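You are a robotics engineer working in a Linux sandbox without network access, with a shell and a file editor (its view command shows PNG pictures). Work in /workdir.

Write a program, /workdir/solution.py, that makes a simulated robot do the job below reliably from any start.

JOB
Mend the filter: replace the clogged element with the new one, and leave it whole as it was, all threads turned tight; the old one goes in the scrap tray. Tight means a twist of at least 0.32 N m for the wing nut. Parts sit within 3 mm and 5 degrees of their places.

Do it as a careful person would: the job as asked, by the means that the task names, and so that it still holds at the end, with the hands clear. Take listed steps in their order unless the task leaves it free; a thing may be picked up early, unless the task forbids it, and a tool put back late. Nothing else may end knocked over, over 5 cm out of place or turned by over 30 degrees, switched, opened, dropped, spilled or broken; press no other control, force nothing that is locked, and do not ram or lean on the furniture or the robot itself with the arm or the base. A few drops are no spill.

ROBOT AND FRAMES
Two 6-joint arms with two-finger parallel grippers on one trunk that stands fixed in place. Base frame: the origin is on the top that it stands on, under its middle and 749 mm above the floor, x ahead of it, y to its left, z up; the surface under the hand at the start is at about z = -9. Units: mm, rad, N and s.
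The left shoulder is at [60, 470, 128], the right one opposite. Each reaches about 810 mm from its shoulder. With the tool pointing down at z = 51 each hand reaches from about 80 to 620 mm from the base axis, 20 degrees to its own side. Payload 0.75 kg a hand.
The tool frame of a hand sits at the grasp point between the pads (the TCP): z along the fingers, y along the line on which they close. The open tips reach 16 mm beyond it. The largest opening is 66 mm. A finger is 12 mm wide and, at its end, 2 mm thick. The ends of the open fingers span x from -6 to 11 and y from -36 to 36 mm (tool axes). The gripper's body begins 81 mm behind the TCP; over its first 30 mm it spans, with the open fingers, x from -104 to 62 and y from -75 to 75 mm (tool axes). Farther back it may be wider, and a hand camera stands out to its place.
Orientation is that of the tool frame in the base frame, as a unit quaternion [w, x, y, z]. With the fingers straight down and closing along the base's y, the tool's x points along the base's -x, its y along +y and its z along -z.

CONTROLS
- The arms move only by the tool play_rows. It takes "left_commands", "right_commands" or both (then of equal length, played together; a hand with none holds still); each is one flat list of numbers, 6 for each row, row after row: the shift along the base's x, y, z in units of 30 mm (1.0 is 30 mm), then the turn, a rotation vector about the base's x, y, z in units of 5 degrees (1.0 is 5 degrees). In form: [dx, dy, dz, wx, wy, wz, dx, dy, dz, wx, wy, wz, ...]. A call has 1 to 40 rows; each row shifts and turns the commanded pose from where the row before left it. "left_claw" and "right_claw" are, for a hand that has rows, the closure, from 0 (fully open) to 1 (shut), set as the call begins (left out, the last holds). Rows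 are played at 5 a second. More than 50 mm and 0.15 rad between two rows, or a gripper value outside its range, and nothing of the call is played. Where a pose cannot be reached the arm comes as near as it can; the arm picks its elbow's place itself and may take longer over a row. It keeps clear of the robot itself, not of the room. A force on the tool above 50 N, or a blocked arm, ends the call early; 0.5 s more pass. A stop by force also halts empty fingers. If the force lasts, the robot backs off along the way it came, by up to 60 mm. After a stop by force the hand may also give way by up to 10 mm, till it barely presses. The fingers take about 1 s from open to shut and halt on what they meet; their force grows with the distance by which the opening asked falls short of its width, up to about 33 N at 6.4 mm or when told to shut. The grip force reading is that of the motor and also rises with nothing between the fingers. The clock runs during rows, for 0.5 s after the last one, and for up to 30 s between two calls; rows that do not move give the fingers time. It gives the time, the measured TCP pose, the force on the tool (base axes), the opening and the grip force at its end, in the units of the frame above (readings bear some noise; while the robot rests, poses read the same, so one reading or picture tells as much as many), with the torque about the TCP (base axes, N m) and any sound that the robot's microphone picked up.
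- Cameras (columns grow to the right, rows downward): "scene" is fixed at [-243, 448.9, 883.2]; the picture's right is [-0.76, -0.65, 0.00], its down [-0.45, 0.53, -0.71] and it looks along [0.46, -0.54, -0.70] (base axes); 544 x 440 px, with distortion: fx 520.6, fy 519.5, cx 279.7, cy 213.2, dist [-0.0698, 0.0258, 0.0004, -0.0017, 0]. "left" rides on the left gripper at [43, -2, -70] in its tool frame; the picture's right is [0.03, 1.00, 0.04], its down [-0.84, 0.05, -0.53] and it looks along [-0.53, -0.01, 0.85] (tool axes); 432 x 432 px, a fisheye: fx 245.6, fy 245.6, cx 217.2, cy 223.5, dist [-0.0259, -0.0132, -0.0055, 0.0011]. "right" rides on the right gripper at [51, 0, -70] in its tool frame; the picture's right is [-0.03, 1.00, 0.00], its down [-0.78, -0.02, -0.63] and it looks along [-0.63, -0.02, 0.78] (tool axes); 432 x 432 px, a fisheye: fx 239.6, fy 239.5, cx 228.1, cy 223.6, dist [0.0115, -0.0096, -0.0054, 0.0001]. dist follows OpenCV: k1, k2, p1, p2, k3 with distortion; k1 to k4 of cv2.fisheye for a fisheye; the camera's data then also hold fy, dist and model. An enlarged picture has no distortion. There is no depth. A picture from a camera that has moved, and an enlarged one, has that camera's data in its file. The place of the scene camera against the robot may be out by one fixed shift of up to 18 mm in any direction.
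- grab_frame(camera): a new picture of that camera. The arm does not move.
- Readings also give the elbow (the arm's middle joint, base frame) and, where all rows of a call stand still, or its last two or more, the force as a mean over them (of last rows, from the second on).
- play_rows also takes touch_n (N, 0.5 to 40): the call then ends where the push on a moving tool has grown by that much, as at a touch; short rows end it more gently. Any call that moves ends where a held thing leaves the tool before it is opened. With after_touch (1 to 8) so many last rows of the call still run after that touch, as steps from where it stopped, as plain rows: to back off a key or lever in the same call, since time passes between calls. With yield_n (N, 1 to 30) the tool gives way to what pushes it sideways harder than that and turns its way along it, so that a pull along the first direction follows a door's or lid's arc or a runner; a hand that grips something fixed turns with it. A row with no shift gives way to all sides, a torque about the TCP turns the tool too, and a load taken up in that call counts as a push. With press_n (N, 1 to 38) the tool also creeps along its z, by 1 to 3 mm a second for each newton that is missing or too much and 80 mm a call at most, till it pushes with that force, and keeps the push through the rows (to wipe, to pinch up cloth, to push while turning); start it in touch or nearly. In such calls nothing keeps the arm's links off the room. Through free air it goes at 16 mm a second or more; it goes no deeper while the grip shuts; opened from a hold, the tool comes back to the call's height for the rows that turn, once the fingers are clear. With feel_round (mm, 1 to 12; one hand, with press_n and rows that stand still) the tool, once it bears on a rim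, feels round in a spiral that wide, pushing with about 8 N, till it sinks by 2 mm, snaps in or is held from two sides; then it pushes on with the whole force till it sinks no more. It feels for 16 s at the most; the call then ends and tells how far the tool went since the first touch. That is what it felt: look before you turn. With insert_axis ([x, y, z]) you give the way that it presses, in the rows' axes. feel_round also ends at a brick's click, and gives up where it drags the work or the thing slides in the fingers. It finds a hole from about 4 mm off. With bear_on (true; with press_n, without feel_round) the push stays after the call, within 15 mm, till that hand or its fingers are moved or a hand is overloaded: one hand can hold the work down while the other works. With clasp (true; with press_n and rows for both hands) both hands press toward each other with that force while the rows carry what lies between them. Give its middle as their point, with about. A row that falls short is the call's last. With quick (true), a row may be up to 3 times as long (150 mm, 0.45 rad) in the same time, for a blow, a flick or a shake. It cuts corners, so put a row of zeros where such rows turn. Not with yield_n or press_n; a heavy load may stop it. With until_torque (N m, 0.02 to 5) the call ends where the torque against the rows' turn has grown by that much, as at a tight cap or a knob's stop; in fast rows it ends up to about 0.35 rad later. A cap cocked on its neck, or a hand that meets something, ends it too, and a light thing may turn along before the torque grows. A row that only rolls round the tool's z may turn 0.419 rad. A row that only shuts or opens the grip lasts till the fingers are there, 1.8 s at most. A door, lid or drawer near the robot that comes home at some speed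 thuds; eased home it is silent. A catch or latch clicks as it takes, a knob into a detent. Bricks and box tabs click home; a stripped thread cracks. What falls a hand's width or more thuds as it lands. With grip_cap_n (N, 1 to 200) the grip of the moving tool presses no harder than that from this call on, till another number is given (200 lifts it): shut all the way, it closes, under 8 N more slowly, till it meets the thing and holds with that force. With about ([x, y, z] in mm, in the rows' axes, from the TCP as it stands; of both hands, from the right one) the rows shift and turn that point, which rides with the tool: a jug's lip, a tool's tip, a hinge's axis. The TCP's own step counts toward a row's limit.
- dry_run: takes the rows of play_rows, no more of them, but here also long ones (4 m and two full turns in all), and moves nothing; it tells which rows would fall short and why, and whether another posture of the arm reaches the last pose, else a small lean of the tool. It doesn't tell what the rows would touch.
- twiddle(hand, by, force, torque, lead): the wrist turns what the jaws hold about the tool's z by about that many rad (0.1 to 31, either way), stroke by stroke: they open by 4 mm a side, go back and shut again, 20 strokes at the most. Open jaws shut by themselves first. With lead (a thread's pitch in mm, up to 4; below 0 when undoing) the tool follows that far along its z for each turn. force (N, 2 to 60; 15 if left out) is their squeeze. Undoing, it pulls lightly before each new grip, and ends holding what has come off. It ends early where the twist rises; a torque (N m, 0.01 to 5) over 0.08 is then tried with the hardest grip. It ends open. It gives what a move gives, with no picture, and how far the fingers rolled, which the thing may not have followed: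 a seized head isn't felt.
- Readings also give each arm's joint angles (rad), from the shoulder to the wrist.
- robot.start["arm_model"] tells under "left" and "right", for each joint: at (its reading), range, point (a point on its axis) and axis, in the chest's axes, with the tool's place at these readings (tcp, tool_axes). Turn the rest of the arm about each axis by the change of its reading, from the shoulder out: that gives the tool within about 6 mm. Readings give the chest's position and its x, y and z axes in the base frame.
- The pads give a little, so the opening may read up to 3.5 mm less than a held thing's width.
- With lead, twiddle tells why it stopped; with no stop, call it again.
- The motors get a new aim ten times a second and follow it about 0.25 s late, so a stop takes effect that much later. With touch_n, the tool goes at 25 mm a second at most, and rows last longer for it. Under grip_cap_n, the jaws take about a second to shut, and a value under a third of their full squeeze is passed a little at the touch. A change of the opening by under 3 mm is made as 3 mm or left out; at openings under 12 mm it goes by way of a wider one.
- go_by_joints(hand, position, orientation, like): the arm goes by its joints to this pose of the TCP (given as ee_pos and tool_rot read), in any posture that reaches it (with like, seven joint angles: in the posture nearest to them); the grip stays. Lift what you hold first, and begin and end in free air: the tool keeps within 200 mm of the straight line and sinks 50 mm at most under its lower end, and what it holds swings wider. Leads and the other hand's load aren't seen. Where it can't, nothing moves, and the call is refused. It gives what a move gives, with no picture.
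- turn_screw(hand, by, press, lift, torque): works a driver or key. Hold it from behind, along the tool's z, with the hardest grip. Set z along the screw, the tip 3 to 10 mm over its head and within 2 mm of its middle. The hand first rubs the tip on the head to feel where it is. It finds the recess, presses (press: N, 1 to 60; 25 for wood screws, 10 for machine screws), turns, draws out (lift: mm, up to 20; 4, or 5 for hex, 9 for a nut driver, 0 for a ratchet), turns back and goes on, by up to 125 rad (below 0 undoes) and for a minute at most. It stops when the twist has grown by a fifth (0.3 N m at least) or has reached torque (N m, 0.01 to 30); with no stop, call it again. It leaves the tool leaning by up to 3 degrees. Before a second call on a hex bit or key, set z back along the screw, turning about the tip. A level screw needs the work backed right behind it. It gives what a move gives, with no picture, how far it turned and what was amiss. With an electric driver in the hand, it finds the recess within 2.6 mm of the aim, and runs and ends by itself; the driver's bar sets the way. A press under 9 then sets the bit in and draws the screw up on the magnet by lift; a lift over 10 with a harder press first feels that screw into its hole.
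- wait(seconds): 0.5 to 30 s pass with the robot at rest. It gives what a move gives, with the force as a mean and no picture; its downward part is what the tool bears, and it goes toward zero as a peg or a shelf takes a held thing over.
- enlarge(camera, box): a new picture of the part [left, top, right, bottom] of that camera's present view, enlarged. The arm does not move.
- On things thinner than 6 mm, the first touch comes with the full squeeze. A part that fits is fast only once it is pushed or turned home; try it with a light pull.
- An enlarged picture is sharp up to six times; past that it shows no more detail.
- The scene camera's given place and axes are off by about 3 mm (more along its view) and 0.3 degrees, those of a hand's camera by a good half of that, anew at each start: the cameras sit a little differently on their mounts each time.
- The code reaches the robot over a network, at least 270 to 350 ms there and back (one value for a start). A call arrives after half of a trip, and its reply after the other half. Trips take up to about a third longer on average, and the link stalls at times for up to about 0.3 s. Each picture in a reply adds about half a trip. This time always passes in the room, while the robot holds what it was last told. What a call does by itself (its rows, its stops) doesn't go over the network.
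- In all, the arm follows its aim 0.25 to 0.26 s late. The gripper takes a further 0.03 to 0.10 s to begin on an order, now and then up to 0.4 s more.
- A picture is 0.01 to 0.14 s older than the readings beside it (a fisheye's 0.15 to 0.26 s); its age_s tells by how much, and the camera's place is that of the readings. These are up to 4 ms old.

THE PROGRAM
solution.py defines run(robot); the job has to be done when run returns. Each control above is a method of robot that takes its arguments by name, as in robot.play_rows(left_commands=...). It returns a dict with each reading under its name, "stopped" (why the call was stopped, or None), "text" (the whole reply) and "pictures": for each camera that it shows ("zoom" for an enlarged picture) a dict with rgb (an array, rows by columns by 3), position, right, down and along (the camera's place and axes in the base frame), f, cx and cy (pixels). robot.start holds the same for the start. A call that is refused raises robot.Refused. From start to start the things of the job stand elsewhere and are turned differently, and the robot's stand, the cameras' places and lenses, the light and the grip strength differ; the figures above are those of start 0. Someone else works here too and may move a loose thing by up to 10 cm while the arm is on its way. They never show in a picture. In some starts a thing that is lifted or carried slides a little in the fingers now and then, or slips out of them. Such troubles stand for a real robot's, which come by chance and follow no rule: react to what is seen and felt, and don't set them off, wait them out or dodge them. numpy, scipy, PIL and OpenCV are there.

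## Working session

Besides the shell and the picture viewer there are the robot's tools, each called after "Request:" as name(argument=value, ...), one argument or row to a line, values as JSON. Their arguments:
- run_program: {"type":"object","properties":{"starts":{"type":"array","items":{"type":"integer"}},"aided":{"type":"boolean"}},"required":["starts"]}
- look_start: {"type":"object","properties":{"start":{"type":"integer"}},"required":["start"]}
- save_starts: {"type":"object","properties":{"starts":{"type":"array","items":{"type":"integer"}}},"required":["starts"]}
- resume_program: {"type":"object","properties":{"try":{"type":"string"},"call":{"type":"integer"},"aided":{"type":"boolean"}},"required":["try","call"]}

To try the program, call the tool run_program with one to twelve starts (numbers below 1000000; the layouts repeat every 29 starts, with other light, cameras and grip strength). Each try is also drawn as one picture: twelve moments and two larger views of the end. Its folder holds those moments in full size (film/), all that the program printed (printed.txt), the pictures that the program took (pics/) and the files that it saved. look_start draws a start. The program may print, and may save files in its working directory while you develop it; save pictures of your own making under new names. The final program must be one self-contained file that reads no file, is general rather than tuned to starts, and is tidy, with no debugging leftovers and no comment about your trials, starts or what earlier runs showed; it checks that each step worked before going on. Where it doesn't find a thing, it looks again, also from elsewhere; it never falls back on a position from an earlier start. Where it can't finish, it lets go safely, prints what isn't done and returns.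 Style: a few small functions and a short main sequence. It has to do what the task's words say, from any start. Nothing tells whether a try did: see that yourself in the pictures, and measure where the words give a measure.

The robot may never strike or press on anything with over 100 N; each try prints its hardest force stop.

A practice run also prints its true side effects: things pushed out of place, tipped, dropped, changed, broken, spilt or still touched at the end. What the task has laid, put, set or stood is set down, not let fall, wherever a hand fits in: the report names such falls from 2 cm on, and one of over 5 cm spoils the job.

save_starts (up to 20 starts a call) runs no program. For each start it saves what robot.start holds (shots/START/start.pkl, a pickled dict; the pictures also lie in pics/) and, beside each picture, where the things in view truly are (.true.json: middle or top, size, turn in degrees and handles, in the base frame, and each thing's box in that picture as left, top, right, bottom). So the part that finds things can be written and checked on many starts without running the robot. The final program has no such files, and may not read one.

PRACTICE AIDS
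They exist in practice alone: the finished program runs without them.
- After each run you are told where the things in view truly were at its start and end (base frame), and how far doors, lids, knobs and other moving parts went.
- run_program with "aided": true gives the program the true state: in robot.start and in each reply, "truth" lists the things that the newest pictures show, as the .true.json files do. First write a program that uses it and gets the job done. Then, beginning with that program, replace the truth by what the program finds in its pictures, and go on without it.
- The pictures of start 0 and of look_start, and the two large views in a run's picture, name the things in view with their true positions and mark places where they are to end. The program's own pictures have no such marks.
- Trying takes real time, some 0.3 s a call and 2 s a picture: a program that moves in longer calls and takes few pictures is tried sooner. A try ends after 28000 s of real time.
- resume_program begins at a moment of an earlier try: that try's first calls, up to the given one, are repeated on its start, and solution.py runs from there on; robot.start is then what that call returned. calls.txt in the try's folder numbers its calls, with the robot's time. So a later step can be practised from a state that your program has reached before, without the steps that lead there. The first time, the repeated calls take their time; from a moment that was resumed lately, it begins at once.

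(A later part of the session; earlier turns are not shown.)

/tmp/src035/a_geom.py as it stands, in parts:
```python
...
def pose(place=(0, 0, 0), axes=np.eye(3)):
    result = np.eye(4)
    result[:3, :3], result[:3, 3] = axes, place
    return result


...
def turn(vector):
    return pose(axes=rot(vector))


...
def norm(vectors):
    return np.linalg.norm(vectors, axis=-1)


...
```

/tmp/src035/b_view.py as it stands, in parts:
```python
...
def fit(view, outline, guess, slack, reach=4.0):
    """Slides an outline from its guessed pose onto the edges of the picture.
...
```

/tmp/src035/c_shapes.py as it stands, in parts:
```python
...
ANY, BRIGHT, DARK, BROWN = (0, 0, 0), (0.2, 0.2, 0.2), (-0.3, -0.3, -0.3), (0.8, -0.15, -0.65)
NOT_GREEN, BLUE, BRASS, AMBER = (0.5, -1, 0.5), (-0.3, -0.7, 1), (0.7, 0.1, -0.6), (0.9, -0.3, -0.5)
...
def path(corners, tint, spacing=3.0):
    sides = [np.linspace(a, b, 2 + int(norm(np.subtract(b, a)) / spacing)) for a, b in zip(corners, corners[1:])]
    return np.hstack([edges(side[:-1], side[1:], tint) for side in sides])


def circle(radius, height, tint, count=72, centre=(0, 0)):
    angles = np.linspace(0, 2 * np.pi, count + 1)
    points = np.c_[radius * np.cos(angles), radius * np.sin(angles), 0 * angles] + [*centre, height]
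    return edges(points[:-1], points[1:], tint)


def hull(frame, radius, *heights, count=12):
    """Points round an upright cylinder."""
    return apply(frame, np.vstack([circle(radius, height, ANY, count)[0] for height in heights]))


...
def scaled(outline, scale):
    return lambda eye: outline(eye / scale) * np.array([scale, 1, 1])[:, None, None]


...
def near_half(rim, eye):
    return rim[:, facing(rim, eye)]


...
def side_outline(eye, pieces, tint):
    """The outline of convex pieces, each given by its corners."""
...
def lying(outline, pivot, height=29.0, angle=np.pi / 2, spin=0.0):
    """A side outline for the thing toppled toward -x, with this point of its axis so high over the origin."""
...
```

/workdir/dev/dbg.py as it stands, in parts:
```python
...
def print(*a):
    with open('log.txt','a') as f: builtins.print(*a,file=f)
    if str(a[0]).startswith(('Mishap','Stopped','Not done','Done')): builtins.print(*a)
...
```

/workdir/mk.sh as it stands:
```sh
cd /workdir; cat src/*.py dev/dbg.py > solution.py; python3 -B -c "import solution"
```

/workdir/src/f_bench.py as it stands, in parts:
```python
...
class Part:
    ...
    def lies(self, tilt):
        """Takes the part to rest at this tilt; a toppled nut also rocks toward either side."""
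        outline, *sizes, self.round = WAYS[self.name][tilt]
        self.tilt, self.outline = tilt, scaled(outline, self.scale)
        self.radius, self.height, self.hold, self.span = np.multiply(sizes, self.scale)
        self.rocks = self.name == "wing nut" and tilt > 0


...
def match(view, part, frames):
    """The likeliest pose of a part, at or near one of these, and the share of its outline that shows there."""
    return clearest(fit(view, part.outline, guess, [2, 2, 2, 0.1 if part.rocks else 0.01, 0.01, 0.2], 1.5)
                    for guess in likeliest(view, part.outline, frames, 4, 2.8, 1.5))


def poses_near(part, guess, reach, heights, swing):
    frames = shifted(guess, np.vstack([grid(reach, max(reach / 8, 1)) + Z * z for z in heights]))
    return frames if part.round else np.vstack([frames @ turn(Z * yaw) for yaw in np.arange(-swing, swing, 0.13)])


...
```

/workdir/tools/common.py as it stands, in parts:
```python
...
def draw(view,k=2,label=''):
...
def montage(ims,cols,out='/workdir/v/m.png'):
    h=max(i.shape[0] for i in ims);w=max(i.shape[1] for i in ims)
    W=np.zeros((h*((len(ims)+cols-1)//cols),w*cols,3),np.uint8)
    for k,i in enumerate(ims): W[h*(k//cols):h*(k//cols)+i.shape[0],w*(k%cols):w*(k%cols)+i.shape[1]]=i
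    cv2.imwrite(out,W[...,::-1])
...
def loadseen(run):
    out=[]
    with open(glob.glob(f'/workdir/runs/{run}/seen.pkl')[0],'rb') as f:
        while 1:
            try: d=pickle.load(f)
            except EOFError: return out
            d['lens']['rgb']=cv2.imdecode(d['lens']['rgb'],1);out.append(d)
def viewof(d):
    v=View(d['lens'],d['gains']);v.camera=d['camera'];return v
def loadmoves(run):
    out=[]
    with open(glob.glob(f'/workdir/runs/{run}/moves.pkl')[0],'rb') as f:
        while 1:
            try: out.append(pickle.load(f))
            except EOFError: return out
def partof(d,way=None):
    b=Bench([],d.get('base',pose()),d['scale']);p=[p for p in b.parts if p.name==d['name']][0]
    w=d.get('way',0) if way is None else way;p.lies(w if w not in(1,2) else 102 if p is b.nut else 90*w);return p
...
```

Request:
run_program(
  starts=[23,27,28,14],
  aided=true,
)

```text
start 23: the program ran to its end; ended at 2615 s after 1049 calls; force stops 0; side effects: none; picture: runs/036_start23/film.png
truly, at the start (base frame, mm): new element middle [262.0, -177.0, 21.0], turned -172.0 degrees; sight ring middle [299.0, 35.0, 94.0], turned -88.0 degrees; filter cover middle [299.0, 35.0, 113.0], turned -88.0 degrees; wing nut middle [299.0, 35.0, 133.0], turned 107.0 degrees; clogged element middle [299.0, 35.0, 55.0], turned -88.0 degrees; scrap tray top [312.0, 255.0, -2.0], turned -92.0 degrees; scrap tray middle [312.0, 255.0, 13.0], turned -92.0 degrees; leaflet middle [580.0, 114.0, 128.0], turned -102.0 degrees
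truly, at the end (base frame, mm): new element middle [262.0, -177.0, 21.0], turned -172.0 degrees; sight ring middle [299.0, 35.0, 94.0], turned -88.0 degrees; filter cover middle [299.0, 35.0, 113.0], turned -88.0 degrees; wing nut middle [310.0, 205.0, 10.0], turned 88.0 degrees; clogged element middle [299.0, 35.0, 55.0], turned -88.0 degrees; scrap tray top [313.0, 254.0, -2.0], turned -92.0 degrees; scrap tray middle [313.0, 254.0, 13.0], turned -92.0 degrees
Mishap: the wing nut did not come down on the table
Mishap: staged
Mishap: the wing nut was not found
Mishap: the wing nut was not found
Mishap: the wing nut was not found
Mishap: the wing nut was not found
Mishap: the wing nut was not found
Mishap: the wing nut was not found
Stopped: the wing nut could not be handled
Not done: x; take off the cover; take off the sight ring; x; x; x; x; put the old element in the tray; fit the new element; refit the sight ring; refit the cover; screw the wing nut on tight

start 27: the program ran to its end; ended at 3072 s after 1221 calls; force stops 0; side effects: none; picture: runs/036_start27/film.png
truly, at the start (base frame, mm): new element middle [270.0, -130.0, 29.0], turned 159.0 degrees; sight ring middle [278.0, 27.0, 108.0], turned -87.0 degrees; filter cover middle [278.0, 27.0, 129.0], turned -87.0 degrees; wing nut middle [278.0, 27.0, 150.0], turned -2.0 degrees; clogged element middle [278.0, 27.0, 66.0], turned -87.0 degrees; scrap tray top [317.0, 260.0, 3.0], turned -71.0 degrees; scrap tray middle [317.0, 260.0, 16.0], turned -71.0 degrees; leaflet middle [558.0, 182.0, 124.0], turned -96.0 degrees
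truly, at the end (base frame, mm): new element middle [270.0, -130.0, 29.0], turned 159.0 degrees; sight ring middle [278.0, 27.0, 108.0], turned -87.0 degrees; filter cover middle [278.0, 27.0, 129.0], turned -87.0 degrees; wing nut middle [284.0, 250.0, 16.0], turned -161.0 degrees; clogged element middle [278.0, 27.0, 66.0], turned -87.0 degrees; scrap tray top [317.0, 260.0, 3.0], turned -71.0 degrees; scrap tray middle [317.0, 260.0, 16.0], turned -71.0 degrees; leaflet middle [558.0, 182.0, 124.0], turned -96.0 degrees
Mishap: the fingers did not close on the wing nut
Mishap: stopped in row 1 (left hand): the held thing left the tool; the commanded pose is now the measured one
Mishap: staged
Mishap: the wing nut was not found
Mishap: the wing nut was not found
Mishap: the wing nut was not found
Mishap: the wing nut was not found
Mishap: the wing nut was not found
Mishap: the wing nut was not found
Stopped: the wing nut could not be handled
Not done: x; take off the cover; take off the sight ring; x; x; x; x; put the old element in the tray; fit the new element; refit the sight ring; refit the cover; screw the wing nut on tight

start 28: the program ran to its end; ended at 2590 s after 1013 calls; force stops 0; side effects: none; picture: runs/036_start28/film.png
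truly, at the start (base frame, mm): new element middle [233.0, -32.0, 21.0], turned 75.0 degrees; sight ring middle [317.0, 29.0, 94.0], turned -89.0 degrees; filter cover middle [317.0, 29.0, 113.0], turned -89.0 degrees; wing nut middle [317.0, 29.0, 131.0], turned -89.0 degrees; clogged element middle [317.0, 29.0, 54.0], turned -89.0 degrees; scrap tray top [164.0, 268.0, -3.0], turned -119.0 degrees; scrap tray middle [164.0, 268.0, 10.0], turned -119.0 degrees; leaflet middle [519.0, -3.0, 136.0], turned -97.0 degrees; test oil bottle middle [639.0, -531.0, 108.0], turned -107.0 degrees
truly, at the end (base frame, mm): new element middle [233.0, -32.0, 21.0], turned 75.0 degrees; sight ring middle [317.0, 29.0, 94.0], turned -89.0 degrees; filter cover middle [317.0, 29.0, 113.0], turned -89.0 degrees; wing nut middle [137.0, 220.0, 9.0], turned 61.0 degrees; clogged element middle [317.0, 29.0, 54.0], turned -89.0 degrees; scrap tray top [164.0, 268.0, -3.0], turned -119.0 degrees; scrap tray middle [164.0, 268.0, 10.0], turned -119.0 degrees
Mishap: the wing nut did not come down on the table
Mishap: staged
Mishap: the wing nut is not where it was expected
Mishap: the wing nut was not found
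Mishap: the wing nut was not found
Mishap: the wing nut was not found
Mishap: the wing nut was not found
Mishap: the wing nut was not found
Stopped: the wing nut could not be handled
Not done: x; take off the cover; take off the sight ring; x; x; x; x; put the old element in the tray; fit the new element; refit the sight ring; refit the cover; screw the wing nut on tight

start 14: the program ran to its end; ended at 2845 s after 1124 calls; force stops 0; side effects: none; picture: runs/036_start14/film.png
truly, at the start (base frame, mm): new element middle [244.0, -76.0, 17.0], turned 110.0 degrees; sight ring middle [189.0, 35.0, 90.0], turned -88.0 degrees; filter cover middle [189.0, 35.0, 108.0], turned -88.0 degrees; wing nut middle [189.0, 35.0, 128.0], turned -121.0 degrees; clogged element middle [189.0, 35.0, 51.0], turned -88.0 degrees; scrap tray top [203.0, 288.0, -5.0], turned -91.0 degrees; leaflet middle [464.0, 159.0, 113.0], turned -73.0 degrees; diesel filter box middle [569.0, 554.0, 22.0], turned -51.0 degrees; scrap tray middle [203.0, 288.0, 8.0], turned -91.0 degrees; diesel filter box middle [546.0, 721.0, 22.0], turned -119.0 degrees
truly, at the end (base frame, mm): new element middle [244.0, -76.0, 17.0], turned 110.0 degrees; sight ring middle [189.0, 35.0, 90.0], turned -88.0 degrees; filter cover middle [189.0, 35.0, 108.0], turned -88.0 degrees; wing nut middle [162.0, 290.0, 6.0], turned 178.0 degrees; clogged element middle [189.0, 35.0, 51.0], turned -88.0 degrees; scrap tray top [203.0, 288.0, -5.0], turned -91.0 degrees; scrap tray middle [203.0, 288.0, 8.0], turned -91.0 degrees; leaflet middle [464.0, 159.0, 113.0], turned -73.0 degrees; test oil bottle middle [533.0, -564.0, 98.0], turned -86.0 degrees
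Mishap: the wing nut is not where it was expected
Mishap: the wing nut was not found
Mishap: the wing nut was not found
Mishap: the wing nut was not found
Mishap: the wing nut was not found
Mishap: the wing nut was not found
Mishap: the wing nut was not found
Stopped: the wing nut could not be handled
Not done: x; take off the cover; take off the sight ring; x; x; x; x; put the old element in the tray; fit the new element; refit the sight ring; refit the cover; screw the wing nut on tight
```

```bash
cd /workdir; for s in 23 27 28 14; do echo == $s; grep -E "^plan|^TRUTH|Mishap|^room" runs/036_start$s/log.txt | cut -c1-110 | sed 's/  */ /g' | grep -v "^room" | head -16 | tail -n +3; done; cd tools; cat seen.py; python3 - <<'E'
from common import *
for s,p in((23,(310,205)),(27,(284,250)),(28,(137,220)),(14,(162,290))):
    S=loadseen('036_start%d'%s)
    print(s,[(i,round(d['share'],2)) for i,d in enumerate(S) if norm(d['guess'][:2,3]-p)<30][:12])
E
```

```text
== 23
plan wing nut left lean 0.00 cost 0.00 [125.7 141.1 -3.6] [125.7 141.1 -3.6]
Mishap: the wing nut did not come down on the table
TRUTH after wing nut []
Mishap: staged
Mishap: the wing nut was not found
Mishap: the wing nut was not found
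Mishap: the wing nut was not found
Mishap: the wing nut was not found
Mishap: the wing nut was not found
Mishap: the wing nut was not found
== 27
plan wing nut left lean 0.00 cost 0.00 [111.4 150. -0.5] [111.4 150. -0.5]
TRUTH upset wing nut [('wing nut', [24.0, 230.0, 7.0], 103)]
plan wing nut left lean 0.00 cost 0.00 [ 24.9 227.8 -1.6] [ 24.9 227.8 -1.6]
Mishap: the fingers did not close on the wing nut
plan wing nut left lean 0.00 cost 0.00 [ 21.6 229.9 -1. ] [ 21.6 229.9 -1. ]
Mishap: stopped in row 1 (left hand): the held thing left the tool; the commanded pose is now the measured one
TRUTH after wing nut []
Mishap: staged
Mishap: the wing nut was not found
Mishap: the wing nut was not found
Mishap: the wing nut was not found
Mishap: the wing nut was not found
Mishap: the wing nut was not found
Mishap: the wing nut was not found
== 28
plan wing nut left lean 0.00 cost 0.00 [350.5 410.7 -9.5] [350.5 410.7 -9.5]
Mishap: the wing nut did not come down on the table
TRUTH after wing nut []
Mishap: staged
plan wing nut left lean 0.00 cost 0.00 [451.7 189.9 -7.6] [451.7 189.9 -7.6]
Mishap: the wing nut is not where it was expected
Mishap: the wing nut was not found
Mishap: the wing nut was not found
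Mishap: the wing nut was not found
Mishap: the wing nut was not found
Mishap: the wing nut was not found
== 14
plan wing nut left lean 0.00 cost 0.00 [ 9.7 186.8 -8. ] [ 9.7 186.8 -8. ]
TRUTH upset wing nut [('wing nut', [301.0, 483.0, -3.0], 103)]
plan wing nut left lean 0.00 cost 0.00 [298.1 481.9 -6.6] [298.1 481.9 -6.6]
TRUTH after wing nut []
Mishap: the wing nut is not where it was expected
Mishap: the wing nut was not found
Mishap: the wing nut was not found
Mishap: the wing nut was not found
Mishap: the wing nut was not found
Mishap: the wing nut was not found
Mishap: the wing nut was not found
from common import *
S=loadseen(sys.argv[1]);ims=[]
for i in map(int,sys.argv[4:]):
    d=S[i];v=viewof(d);fr=d['frame']
    P=partof(d).outline(apply(inv(fr),v.camera[:3,3]))[0];px=v.project(apply(fr,P));z=np.zeros(len(px))
    v.dbg=px,0*px,z,z+1,z
    ims.append(draw(v,float(sys.argv[3]),f"{i} {d['name']} {d['share']:.2f}"))
montage(ims,int(sys.argv[2]))
23 [(40, np.float64(0.43)), (41, np.float64(0.61))]
27 [(54, np.float64(0.23)), (55, np.float64(0.57))]
28 [(32, np.float64(0.54)), (33, np.float64(0.66))]
14 [(45, np.float64(0.17)), (46, np.float64(0.49))]
```

```bash
cd /workdir && for s in 23 28; do grep "did not come down" -B9 runs/036_start$s/log.txt | cut -c1-150 | sed 's/  */ /g'; done; grep "TRUTH upset" -A36 runs/036_start27/log.txt | cut -c1-150 | sed 's/  */ /g; s/seat \[[^]]*\]//'
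```

```text
 see27 wing nut 0.89 d [-1.7 0.6 -1.3] seat [-174.8 108.5 -125.8] tilt [ 0.1 -0.1] hand [ 2. -2.2 52.7]
plan wing nut left lean 0.00 cost 0.00 [125.7 141.1 -3.6] [125.7 141.1 -3.6]
room 107.58500876642545
 see28 wing nut~90 0.92 d [-1.5 0.6 -0.5] seat [-176.3 109. -126.3] tilt [ 0.2 -0.1] hand [ 3. -2.8 99.7]
 see29 wing nut~90 0.83 d [ 1. -0.5 0.3] seat [-175.3 108.6 -126. ] tilt [0.2 0.1] hand [ 4.3 0.4 46.9]
 lower 10.6/3/0 6.6/0/0 4.0/2/0 2.0/3/0 -1.1/2/0
 shut t514 [-0.1 0.4 -0.1] q7 -1.33 lag 0.000 Fz 1.5 T 0.05 w 40.5
 see30 wing nut~90 0.80 d [ 0.3 -0.3 -0.4] seat [-265.6 196.8 -55.6] tilt [-0.1 -0.6] hand [ 2.8 0.1 28.5]
 lower -3.0/11/0 -4.5/11/1 -6.1/11/1 -8.1/11/1 -11.6/8/2 -13.6/16/1 -13.7/16/1
Mishap: the wing nut did not come down on the table
 see18 wing nut 0.95 d [-1.3 0.5 -2. ] seat [ 34.2 380.8 -126.7] tilt [0.6 0.1] hand [ 3.3 -0.5 52.6]
plan wing nut left lean 0.00 cost 0.00 [350.5 410.7 -9.5] [350.5 410.7 -9.5]
room 120.0
 see19 wing nut~90 0.91 d [-0.4 -0.3 -0.1] seat [ 33.8 380.5 -126.8] tilt [0.4 0.1] hand [ 2.5 -1.1 98.8]
 see20 wing nut~90 0.85 d [0.5 0.1 0.5] seat [ 34.3 380.6 -126.3] tilt [ 0.4 -0.1] hand [ 4.2 0.4 45.8]
 lower 11.4/3/0 6.7/2/0 4.7/3/0 2.5/3/0 0.7/4/0
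 shut t489 [-0.9 0.2 -0.2] q7 -1.31 lag 0.002 Fz 1.0 T 0.04 w 40.7
 see21 wing nut~90 0.77 d [ 0.7 0.7 -0.1] seat [-10.2 420.6 -55.5] tilt [0.2 0.1] hand [ 2.1 0.1 28.2]
 lower -0.9/4/0 -2.0/10/0 -3.8/10/1 -5.9/10/1 -10.3/5/1 -12.8/10/0 -12.9/16/0
Mishap: the wing nut did not come down on the table
TRUTH upset wing nut [('wing nut', [24.0, 230.0, 7.0], 103)]
 see30 wing nut~102 0.94 d [-15.1 -12.2 -1.9]  tilt [3.6 2.8] hand [ 122. -224.8 330.6]
 ways ['0.27', '0.44', '0.94']
 see31 wing nut~102 0.82 d [-1.9 -2.1 -1.8]  tilt [3.3 2.9] hand [ 147.6 -302.7 334.8]
 ways ['0.22', '0.36', '0.82']
plan wing nut left lean 0.00 cost 0.00 [ 24.9 227.8 -1.6] [ 24.9 227.8 -1.6]
room 94.67588699298176
 see32 wing nut~102 0.92 d [1.7 0.4 2.1]  tilt [7. 4.4] hand [ 4.7 0.8 85.7]
 see33 wing nut~102 0.86 d [ 0.1 -0.6 -0. ]  tilt [7. 4.3] hand [ 3.1 0.3 44.6]
 lower 18.5/3/0 12.4/4/0 7.4/3/0 4.2/4/0 0.9/3/0
 shut t734 [0.6 0.5 0.5] q7 0.74 lag -0.001 Fz -0.2 T -0.08 w 44.0
 see34 wing nut~102 0.82 d [-0.5 -0.6 -0.2]  tilt [6.9 4. ] hand [ 3.2 -0.8 17.7]
 lower 24.9/2/0 19.3/4/0 12.1/2/0 7.5/3/0 4.7/3/0 1.5/3/0 1.3/12/0
 see35 wing nut~102 0.90 d [-6.5 -5.4 -3.3]  tilt [6.9 4.6] hand [ 4.5 -15.9 51.9]
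 see36 wing nut~102 0.90 d [ 1. -1.4 -0.9]  tilt [6.3 5.3] hand [-47. -0.9 72.3]
 see37 wing nut~102 0.77 d [ 0.2 -0.2 -0.3]  tilt [6.4 4.2] hand [-19.5 -0.1 36.6]
 lower 18.8/3/0 12.5/3/0 8.3/4/0 4.9/2/0 2.3/3/0 0.0/3/0
Mishap: the fingers did not close on the wing nut
 see38 wing nut 0.09 d [4. 1.2 5.1]  tilt [-0.2 0. ] hand [-0.7 5.4 67.2]
 see39 wing nut~102 0.91 d [-13.4 -10.1 -1.3]  tilt [-7.5 -4.9] hand [ 127.4 -223.1 331.9]
 ways ['0.28', '0.46', '0.91']
 see40 wing nut~102 0.97 d [-1.1 -0.9 -2.2]  tilt [-4.4 -5.5] hand [ 157.2 -301.3 332.8]
 ways ['0.25', '0.24', '0.97']
plan wing nut left lean 0.00 cost 0.00 [ 21.6 229.9 -1. ] [ 21.6 229.9 -1. ]
room 94.67588699298176
 see41 wing nut~102 0.90 d [2.4 0.8 0.9]  tilt [-5.3 -4.5] hand [ 2.4 4. 86.4]
 see42 wing nut~102 0.79 d [ 0.1 -0.6 0.6]  tilt [-6.4 -5.8] hand [ 3.7 -0.4 43.4]
 lower 18.7/3/0 13.1/4/0 8.9/4/0 5.4/4/0 3.1/4/0 0.3/0/0
 shut t914 [-0.7 -0.8 0.1] q7 0.77 lag 0.004 Fz 1.2 T 0.09 w 44.0
 see43 wing nut~102 0.78 d [ 1. 0. -0.4]  tilt [-5.1 -4.6] hand [ 3. 0.8 17.5]
 lower 28.7/3/0 21.4/4/0 13.9/3/0 8.3/3/0 4.2/3/0 1.5/9/0 1.4/21/0
 see44 wing nut~102 0.89 d [ 3.6 3.1 -2.8]  tilt [-6.5 -5.8] hand [ 3.4 10.6 52. ]
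 see45 wing nut~102 0.88 d [ 0.4 -1.6 -1.7]  tilt [-5.5 -4.1] hand [-48.1 0.6 72.3]
 see46 wing nut~102 0.83 d [-0.4 -0.1 -0.6]  tilt [-1.4 -2. ] hand [-19.2 -0.1 38.1]
 lower 19.2/3/0 13.2/2/0 9.6/3/0 7.2/4/0 4.9/4/1 2.3/2/1 0.9/4/1
 shut t980 [-1.1 -0.9 0.6] q7 0.33 lag 0.001 Fz 4.9 T 0.14 w 43.7
TEXT 1014.6 left stopped in row 1 (left hand): the held thing left the tool; the commanded pose is now the measured one
```

```bash
cd /workdir && sed -i "s/^STEPS=.*/STEPS=STEPS[:4]+(('x','cover',by_wall(1)),('x','cover',upset(2)),('x','new',upset(1)),('x','ring',upset(1)),('x','ring',by_wall(0)))+STEPS[4:]/" dev/e11.py && sh mk.sh; cat dev/e11.py >> solution.py; python3 -B -c "import solution"
```

```text
(no output)
```

Request:
run_program(
  starts=[23,27,28,14],
  aided=true,
)

```text
start 23: the program crashed; ended at 2524 s after 1246 calls; force stops 0; side effects: none; picture: runs/037_start23/film.png
truly, at the start (base frame, mm): new element middle [262.0, -177.0, 21.0], turned -172.0 degrees; sight ring middle [299.0, 35.0, 94.0], turned -88.0 degrees; filter cover middle [299.0, 35.0, 113.0], turned -88.0 degrees; wing nut middle [299.0, 35.0, 133.0], turned 107.0 degrees; clogged element middle [299.0, 35.0, 55.0], turned -88.0 degrees; scrap tray top [312.0, 255.0, -2.0], turned -92.0 degrees; scrap tray middle [312.0, 255.0, 13.0], turned -92.0 degrees; leaflet middle [580.0, 114.0, 128.0], turned -102.0 degrees
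truly, at the end (base frame, mm): 
Mishap: staged
Mishap: the fingers did not get round the cover
Traceback (most recent call last):
  File "solution.py", line 1282, in run
    persist(bench, getattr(bench, part), step)
    ~~~~~~~^^^^^^^^^^^^^^^^^^^^^^^^^^^^^^^^^^^
  File "solution.py", line 1258, in persist
    return step(bench, part)
  File "solution.py", line 1359, in step
    todo.pop();tray=find_tray(bench);T=truths(bench);t=T['scrap tray'];print('TRAY',t)
                                                       ~^^^^^^^^^^^^^^
KeyError: 'scrap tray'

start 27: the program crashed; ended at 2717 s after 1303 calls; force stops 0; side effects: none; picture: runs/037_start27/film.png
truly, at the start (base frame, mm): new element middle [270.0, -130.0, 29.0], turned 159.0 degrees; sight ring middle [278.0, 27.0, 108.0], turned -87.0 degrees; filter cover middle [278.0, 27.0, 129.0], turned -87.0 degrees; wing nut middle [278.0, 27.0, 150.0], turned -2.0 degrees; clogged element middle [278.0, 27.0, 66.0], turned -87.0 degrees; scrap tray top [317.0, 260.0, 3.0], turned -71.0 degrees; scrap tray middle [317.0, 260.0, 16.0], turned -71.0 degrees; leaflet middle [558.0, 182.0, 124.0], turned -96.0 degrees
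truly, at the end (base frame, mm): 
Mishap: staged
Mishap: the fingers did not get round the cover
Mishap: the fingers did not get round the cover
Traceback (most recent call last):
  File "solution.py", line 1282, in run
    persist(bench, getattr(bench, part), step)
    ~~~~~~~^^^^^^^^^^^^^^^^^^^^^^^^^^^^^^^^^^^
  File "solution.py", line 1258, in persist
    return step(bench, part)
  File "solution.py", line 1359, in step
    todo.pop();tray=find_tray(bench);T=truths(bench);t=T['scrap tray'];print('TRAY',t)
                                                       ~^^^^^^^^^^^^^^
KeyError: 'scrap tray'

start 28: the program ran to its end; ended at 3728 s after 1816 calls; force stops 0; side effects: none; picture: runs/037_start28/film.png
truly, at the start (base frame, mm): new element middle [233.0, -32.0, 21.0], turned 75.0 degrees; sight ring middle [317.0, 29.0, 94.0], turned -89.0 degrees; filter cover middle [317.0, 29.0, 113.0], turned -89.0 degrees; wing nut middle [317.0, 29.0, 131.0], turned -89.0 degrees; clogged element middle [317.0, 29.0, 54.0], turned -89.0 degrees; scrap tray top [164.0, 268.0, -3.0], turned -119.0 degrees; scrap tray middle [164.0, 268.0, 10.0], turned -119.0 degrees; leaflet middle [519.0, -3.0, 136.0], turned -97.0 degrees; test oil bottle middle [639.0, -531.0, 108.0], turned -107.0 degrees
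truly, at the end (base frame, mm): new element middle [57.0, -235.0, 20.0], turned 136.0 degrees; sight ring middle [164.0, 48.0, 6.0], turned -105.0 degrees; filter cover middle [302.0, 510.0, 0.0], turned 119.0 degrees; wing nut middle [349.0, 409.0, 5.0], turned -175.0 degrees; clogged element middle [317.0, 29.0, 54.0], turned -89.0 degrees; scrap tray top [158.0, 258.0, -3.0], turned -116.0 degrees; scrap tray middle [158.0, 258.0, 10.0], turned -116.0 degrees
Mishap: staged
Mishap: the cover is not where it was expected
Mishap: the new element was not found
Mishap: the new element was not found
Mishap: the new element was not found
Mishap: the new element was not found
Mishap: the new element was not found
Mishap: the new element was not found
Mishap: the new element was not found
Stopped: the new element could not be handled
Not done: x; x; x; put the old element in the tray; fit the new element; refit the sight ring; refit the cover; screw the wing nut on tight

start 14: the program ran to its end; ended at 1100 s after 560 calls; force stops 6, the hardest at 54 N; side effects: none; picture: runs/037_start14/film.png
truly, at the start (base frame, mm): new element middle [244.0, -76.0, 17.0], turned 110.0 degrees; sight ring middle [189.0, 35.0, 90.0], turned -88.0 degrees; filter cover middle [189.0, 35.0, 108.0], turned -88.0 degrees; wing nut middle [189.0, 35.0, 128.0], turned -121.0 degrees; clogged element middle [189.0, 35.0, 51.0], turned -88.0 degrees; scrap tray top [203.0, 288.0, -5.0], turned -91.0 degrees; leaflet middle [464.0, 159.0, 113.0], turned -73.0 degrees; diesel filter box middle [569.0, 554.0, 22.0], turned -51.0 degrees; scrap tray middle [203.0, 288.0, 8.0], turned -91.0 degrees; diesel filter box middle [546.0, 721.0, 22.0], turned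 -119.0 degrees
truly, at the end (base frame, mm): new element middle [244.0, -76.0, 17.0], turned 110.0 degrees; sight ring middle [310.0, 96.0, 3.0], turned -71.0 degrees; filter cover middle [182.0, 259.0, 1.0], turned -14.0 degrees; wing nut middle [12.0, 178.0, 2.0], turned -83.0 degrees; clogged element middle [189.0, 36.0, 51.0], turned -88.0 degrees; scrap tray top [216.0, 260.0, -5.0], turned -90.0 degrees; scrap tray middle [216.0, 260.0, 8.0], turned -90.0 degrees; leaflet middle [464.0, 159.0, 113.0], turned -73.0 degrees; test oil bottle middle [533.0, -564.0, 98.0], turned -86.0 degrees
Mishap: staged
Mishap: stopped in row 3 (left hand): the force on the tool passed its limit at 54 N (the readings are from after the stop); the commanded pose is now the measured one
Mishap: stopped in row 3 (left hand): the force on the tool passed its limit at 50 N (the readings are from after the stop); the commanded pose is now the measured one
Mishap: stopped in row 3 (left hand): the force on the tool passed its limit at 50 N (the readings are from after the stop); the commanded pose is now the measured one
Mishap: stopped in row 3 (left hand): the force on the tool passed its limit at 50 N (the readings are from after the stop); the commanded pose is now the measured one
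Mishap: stopped in row 3 (left hand): the force on the tool passed its limit at 50 N (the readings are from after the stop); the commanded pose is now the measured one
Mishap: stopped in row 3 (left hand): the force on the tool passed its limit at 50 N (the readings are from after the stop); the commanded pose is now the measured one
Stopped: the cover could not be handled
Not done: x; x; x; x; x; put the old element in the tray; fit the new element; refit the sight ring; refit the cover; screw the wing nut on tight
```

```bash
cd /workdir; grep "Mishap: staged" -B5 -A26 runs/037_start14/log.txt | cut -c1-150 | sed 's/  */ /g; s/seat \[[^]]*\]//'; echo; grep "TRUTH upset new" -A14 runs/037_start28/log.txt | cut -c1-150 | sed 's/  */ /g; s/tilt \[[^]]*\]//'; grep -h "TRUTH" runs/037_start2[378]/log.txt | cut -c1-110
```

```text
 lower 11.5/3/0 8.1/3/0 4.9/2/0 2.8/3/0 0.2/1/0
 shut t672 [-0.7 -0.1 0.2] q7 -0.01 lag 0.007 Fz -0.5 T -0.17 w 52.5
 see35 cover 1.00 d [ 0.1 0. -0.3]  tilt [ 0.1 -0.2] hand [ 2.5 0. 18.3]
 lower 16.8/4/0 10.4/3/0 6.7/2/0 3.5/3/0 0.3/2/0 -1.2/11/0 -1.6/19/0
 see36 cover 0.91 d [0.1 1.3 0.6]  tilt [-0.1 -0.3] hand [ 2.1 1.5 44.6]
Mishap: staged
 see37 cover 0.19 d [-1.2 -2.5 2.8]  tilt [ 0.1 -0.1] hand [-1.8 -1.3 84.3]
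 see38 cover 0.88 d [-0.4 0.6 1.7]  tilt [0.4 0.8] hand [ 38. -102.7 331.8]
 ways ['0.88', '0.26', '0.71']
 see39 cover 0.96 d [ 0.1 -0.7 3.2]  tilt [-0. 0.1] hand [ 26. -181.2 328.4]
 ways ['0.96', '0.22', '0.57']
room 115.43396380615195
plan cover left lean 0.00 cost 0.00 [164.6 285.6 -3.2] [425. 480. -4.9]
 see40 cover 0.94 d [ 2.3 -0.1 1.7]  tilt [ 0. -0.] hand [ 1.3 0.8 86.3]
 see41 cover 0.94 d [ 1. -1.9 -0.2]  tilt [ 0. -0.1] hand [ 3.1 0.6 45.3]
TEXT 770.9 left stops so far: 1, the hardest at 54 N stopped in row 3 (left hand): the force on the tool passed its limit at 54 N (the readings are fr
TEXT 772.0 left stops so far: 1, the hardest at 54 N
Mishap: stopped in row 3 (left hand): the force on the tool passed its limit at 54 N (the readings are from after the stop); the commanded pose is now
TEXT 773.6 left stops so far: 1, the hardest at 54 N
TEXT 775.1 left stops so far: 1, the hardest at 54 N
TEXT 779.0 left stops so far: 1, the hardest at 54 N
TEXT 780.4 right stops so far: 1, the hardest at 54 N
TEXT 781.8 right stops so far: 1, the hardest at 54 N
TEXT 783.3 right stops so far: 1, the hardest at 54 N
TEXT 784.8 left stops so far: 1, the hardest at 54 N
TEXT 789.0 left stops so far: 1, the hardest at 54 N
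TEXT 790.1 left stops so far: 1, the hardest at 54 N
TEXT 791.5 left stops so far: 1, the hardest at 54 N
 see42 cover 0.17 d [-2.1 -0.8 9.1]  tilt [-0.1 -0.4] hand [ 0.6 -2.5 75.5]
TEXT 798.2 left stops so far: 1, the hardest at 54 N
TEXT 799.3 left stops so far: 1, the hardest at 54 N
TEXT 800.7 left stops so far: 1, the hardest at 54 N

TRUTH upset new element [('new element', [57.0, -235.0, 20.0], 90)]
 see83 new element~90 0.48 d [-6.3 11.2 3.3] seat [-257.3 -263.9 -30.6]  hand [100.4 201.4 334.4]
 ways ['0.36', '0.48']
 see84 new element~90 0.12 d [ 6.6 -8.9 2.4] seat [ 220.6 -274. -31.5]  hand [-301.1 -58.1 334.9]
 ways ['0.07', '0.12']
 see85 new element~90 0.23 d [ 2.9 2.3 -0.9] seat [-148.1 -12.8 -34.8]  hand [-124.4 357.8 338.8]
 ways ['0.18', '0.23']
 see86 new element~90 0.15 d [-5.6 8.2 -0. ] seat [ 63.4 -706.9 -33.9]  hand [ 59.8 -344.1 336.8]
 ways ['0.04', '0.15']
 see87 new element~90 0.12 d [13.4 0.4 -0.2] seat [-112.7 -709.7 -34.1]  hand [ 211.2 -254. 337.1]
 ways ['0.07', '0.12']
 see88 new element~90 0.12 d [ 0.1 -16.1 0.7] seat [ 134.1 -206.2 -33.2]  hand [-263.1 45.1 336.7]
 ways ['0.11', '0.12']
 see89 new element~90 0.16 d [-6.5 -9.3 0.6] seat [ 227.5 -229.4 -33.3]  hand [-330.5 -23.7 336.7]
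 ways ['0.07', '0.16']
TRUTH upset cover [('filter cover', [299.0, 430.0, 0.0], 180)]
TRUTH after cover []
TRUTH upset new element [('new element', [321.0, -310.0, 21.0], 90)]
TRUTH after new element []
TRUTH upset sight ring [('sight ring', [367.0, 519.0, 21.0], 90)]
TRUTH after sight ring []
TRUTH upset cover [('filter cover', [296.0, 456.0, 7.0], 180)]
TRUTH after cover []
TRUTH upset new element [('new element', [224.0, -280.0, 29.0], 90)]
TRUTH after new element []
TRUTH upset sight ring [('sight ring', [398.0, 417.0, 29.0], 90)]
TRUTH after sight ring []
TRUTH upset cover [('filter cover', [303.0, 511.0, 0.0], 180)]
TRUTH after cover []
TRUTH upset new element [('new element', [57.0, -235.0, 20.0], 90)]
```

```bash
cd /workdir/tools && python3 - <<'E'
from common import *
M=loadmoves('037_start14')
import re
ts=[float(l.split()[1]) for l in open('/workdir/runs/037_start14/log.txt') if l.startswith('TEXT') and 'limit' in l]
print(ts)
for m in M:
    if ts[0]-24<m['t']<ts[0]+6: print('%.1f'%m['t'],m['names'][:3],m['tool'][:3,3].round(1),None if m['target'] is None else (m['tool']-m['target'])[:3,3].round(1),'bias',(m['bias']*1000).round(0)[[0,1,3]],'F',m['F'],m['w'])
E
```

```text
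[770.9, 832.3, 893.7, 955.9, 1017.2, 1080.0]
748.0 ['move', 'travel', 'overviews'] [249.7 352.6 328.5] [-0.3  0.2 -1.5] bias [-2.  0. -3.] F [-2.9, 4.2, -6.0] 65.9
750.5 ['move', 'travel', 'overviews'] [249.  352.7 330.4] [-1.   0.3  0.4] bias [-2. -0. -5.] F [1.5, -0.2, -4.4] 65.9
754.7 ['move', 'travel', 'overviews'] [252.1 352.3 329.2] [ 2.1 -0.2 -0.8] bias [-3.  1. -6.] F [-1.8, 0.6, -2.6] 65.9
757.2 ['move', 'travel', 'overviews'] [248.9 352.9 331.4] [-1.1  0.5  1.4] bias [-0. -1. -5.] F [3.0, -0.4, -0.1] 65.9
761.9 ['move', 'travel', 'pick'] [166.8 281.  167.7] [ 0.5 -1.6 -1.4] bias [ 0.  1. -5.] F [1.9, -0.7, 3.4] 65.9
766.0 ['move', 'travel', 'pick'] [167.  283.8  84.8] [0.7 1.2 0.2] bias [-1. -3. -4.] F [1.1, -0.5, 3.8] 65.9
769.0 ['move', 'travel', 'pick'] [168.7 281.1  43.7] [ 0.1 -1.5  8.2] bias [ 1. -2. -4.] F [-4.8, 8.5, 32.0] 65.9
772.0 ['move', 'settle', 'pick'] [169.1 280.1  43.7] [-0.5 -0.5 10.4] bias [1. 9. 0.] F [0.3, 2.0, 0.5] 65.9
773.6 ['move', 'rise', 'let_go'] [170.1 279.   43.7] [ 1.1 -1.1  0.1] bias [1. 9. 0.] F [-0.3, 2.5, 6.4] 65.9
775.1 ['claw', 'let_go', 'free_hands'] [170.2 279.   43.7] None bias [1. 9. 0.] F [-0.7, 2.9, 6.3] 65.9
```

```bash
cd /workdir/tools && python3 - <<'E'
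from common import *
R=[]
for f in sorted(glob.glob('/workdir/runs/03[357]*/moves.pkl')):
    run=f.split('/')[-2]
    for m in loadmoves(run):
        if m['free'] and m['target'] is not None: R.append((m['F'][2],round((m['tool']-m['target'])[2,3],1),m['names'][1:3],run,m['t']))
print(len(R));[print(*r) for r in sorted(R)[-22:]];print();[print(*r) for r in sorted((r for r in R if '037_start14' not in r[3]),key=lambda r:r[1])[-5:]]
S=loadseen('037_start28')
print([(i,round(float(d['share']),2)) for i,d in enumerate(S) if i>80 and norm(d['guess'][:2,3]-(57,-235))<50][:14])
E
python3 seen.py 037_start28 1 1 83; python3 - <<'E'
import sys;sys.path.insert(0,'/workdir/tools')
from common import *
import subprocess
S=loadseen('037_start28');I=[str(i) for i,d in enumerate(S) if i>80 and norm(d['guess'][:2,3]-(57,-235))<50][:4]
subprocess.run(['python3','seen.py','037_start28','4','0.8',*I])
E
```

```text
5787
11.4 3.1 ['settle', 'pick'] 037_start28 764.1
20.2 5.6 ['travel', 'pick'] 037_start27 775.5
25.1 7.3 ['settle', 'pick'] 037_start27 777.6
27.1 7.7 ['settle', 'pick'] 037_start27 787.9
27.5 7.4 ['settle', 'pick'] 037_start27 783.5
27.5 7.9 ['travel', 'pick'] 037_start14 952.6
27.7 8.1 ['travel', 'pick'] 037_start14 1076.4
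27.8 7.6 ['settle', 'pick'] 037_start27 790.9
27.9 7.4 ['settle', 'pick'] 037_start27 793.8
28.0 7.6 ['settle', 'pick'] 037_start27 792.4
28.3 7.4 ['settle', 'pick'] 037_start27 786.5
28.9 7.4 ['settle', 'pick'] 037_start27 785.0
29.6 7.3 ['settle', 'pick'] 037_start27 779.1
30.4 7.6 ['settle', 'pick'] 037_start27 789.4
30.7 7.3 ['settle', 'pick'] 037_start27 782.0
31.0 8.0 ['travel', 'pick'] 037_start14 891.6
32.0 8.2 ['travel', 'pick'] 037_start14 769.0
32.7 7.1 ['travel', 'pick'] 037_start14 830.3
33.6 7.8 ['travel', 'pick'] 037_start14 1015.2
34.2 7.3 ['settle', 'pick'] 037_start27 780.6
42.7 10.2 ['settle', 'pick'] 037_start14 1078.5
45.3 10.2 ['settle', 'pick'] 037_start14 954.6

27.9 7.4 ['settle', 'pick'] 037_start27 793.8
30.4 7.6 ['settle', 'pick'] 037_start27 789.4
27.8 7.6 ['settle', 'pick'] 037_start27 790.9
28.0 7.6 ['settle', 'pick'] 037_start27 792.4
27.1 7.7 ['settle', 'pick'] 037_start27 787.9
[(81, 0.91), (82, 0.91), (83, 0.48), (91, 0.45), (116, 0.6), (118, 0.41), (164, 0.46), (172, 0.46), (197, 0.59), (199, 0.42), (245, 0.47), (253, 0.49), (269, 0.6), (277, 0.61)]
```

View /workdir/v/m.png

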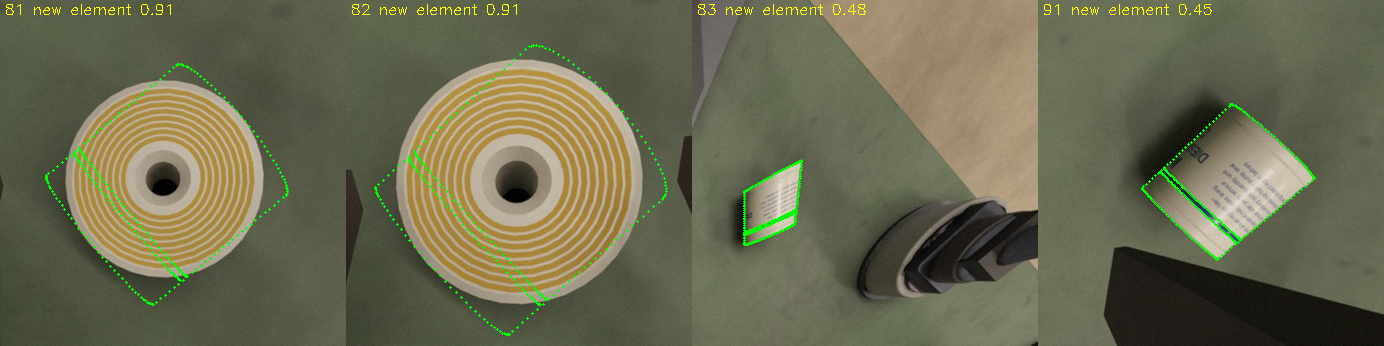

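```bash
cd /workdir/tools && cat > /tmp/a.py <<'E'
import sys;sys.path.insert(0,'/workdir/tools')
from common import *
ims=[]
def add(d):
    v=viewof(d);p=partof(d);fr,sh=fit(v,p.outline,d['frame'],[2,2,2,.01,.01,.2],1.5)
    im=draw(v,2);c=(v.dbg[0].mean(0)*2).astype(int).clip(170,len(im)-170);im=im[c[1]-170:c[1]+170,c[0]-170:c[0]+170].copy();cv2.putText(im,'%.2f'%sh,(4,14),0,.5,(255,255,0),1);ims.append(im)
S=loadseen('037_start28')
for i in(91,116): add(S[i])
for r in('037_start23','037_start27'):
    add([d for d in loadseen(r) if d['name']=='new element' and d['way']==90 and d['reach']==18 and d['share']>.55][0])
montage(ims,4)
E
python3 /tmp/a.py
```

```text
(no output)
```

View /workdir/v/m.png

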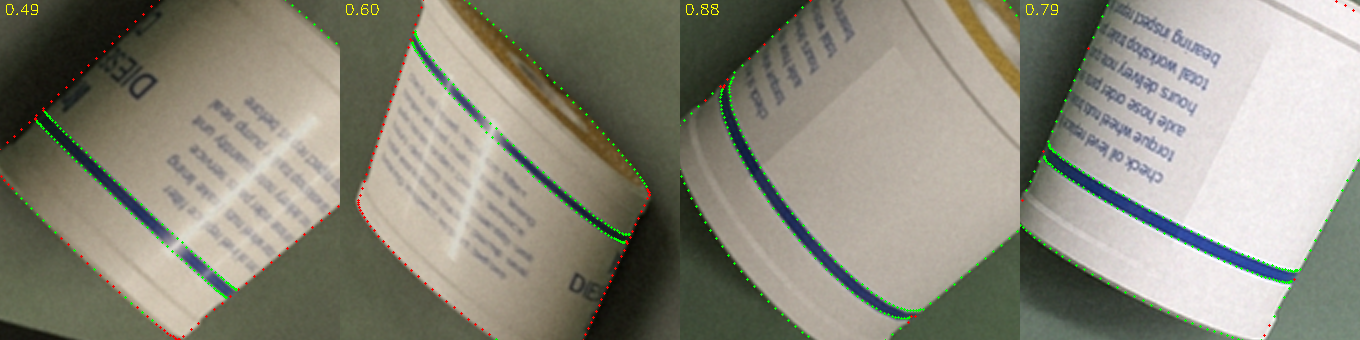

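```bash
cd /workdir/tools && cat > /tmp/a.py <<'E'
import sys;sys.path.insert(0,'/workdir/tools')
from common import *
import re
from multiprocessing import Pool
def side(tint):
    def f(eye):
        stripe = np.hstack([circle(28.3, 43, DARK, 120), circle(28.3, 45.3, BRIGHT, 120)])
        return np.hstack([side_outline(eye, [hull(pose(), 28.8, 0.3, 57.5, count=48)], tint), near_half(stripe, eye)])
    return lying(f,29)
def one(run):
    S=[d for d in loadseen(run) if 'element' in d['name'] and d['reach']==18]
    pos=[d for d in S if d.get('way')==90 and d['share']>.44][:5];up=[d for d in S if d.get('way')==0 and d['share']>.6][:2];neg=[d for d in S if d['share']<.4][:14]
    out=[]
    for kind,L in(('pos',pos),('up',up),('neg',neg)):
        for d in L:
            v=viewof(d);p=partof(d);r=[]
            for t in(AMBER,ANY,(1,-.2,-.4)):
                p.lies(90);p.outline=scaled(side(t),d['scale'])
                r.append(max(match(v,p,poses_near(p,d['guess']@turn(Z*y),23,[0],.53))[1] for y in np.arange(6)*np.pi/3))
            out.append((kind,run,d['name'][:3],d['share'],*r))
    return out
R=sum(Pool(os.cpu_count()).map(one,[f.split('/')[-2] for f in sorted(glob.glob('/workdir/runs/03[0127]*/seen.pkl'))]),[])
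for r in R:
    if r[0]=='pos': print(*r[1:3],np.array(r[3:]))
for k in('up','neg'): A=np.array([r[3:] for r in R if r[0]==k]);print(k,len(A),A.min(0),A.max(0))
E
time timeout 560 python3 /tmp/a.py
```

```text
032_start10 new [0.67 0.67 0.93 0.97]
032_start10 new [0.66 0.66 0.63 0.97]
032_start10 new [0.66 0.66 0.93 0.97]
032_start10 new [0.68 0.68 0.94 0.97]
032_start10 new [0.66 0.66 0.95 0.96]
032_start7 new [0.83 0.83 0.97 0.96]
032_start7 new [0.83 0.83 0.97 0.95]
037_start23 new [0.88 0.88 0.97 0.97]
037_start23 new [0.81 0.82 0.92 0.92]
037_start27 new [0.8  0.8  0.91 0.83]
037_start27 new [0.88 0.89 0.89 0.91]
037_start28 new [0.48 0.48 0.96 0.9 ]
037_start28 new [0.45 0.46 0.57 0.81]
037_start28 new [0.6  0.6  0.96 0.93]
037_start28 new [0.51 0.51 0.6  0.49]
037_start28 new [0.46 0.46 0.94 0.89]
up 28 [0.6  0.18 0.24 0.24] [0.99 0.46 0.5  0.55]
neg 81 [0.05 0.06 0.07 0.06] [0.34 0.35 0.49 0.38]
real	4m16.312s
user	7m27.382s
sys	0m6.359s
```

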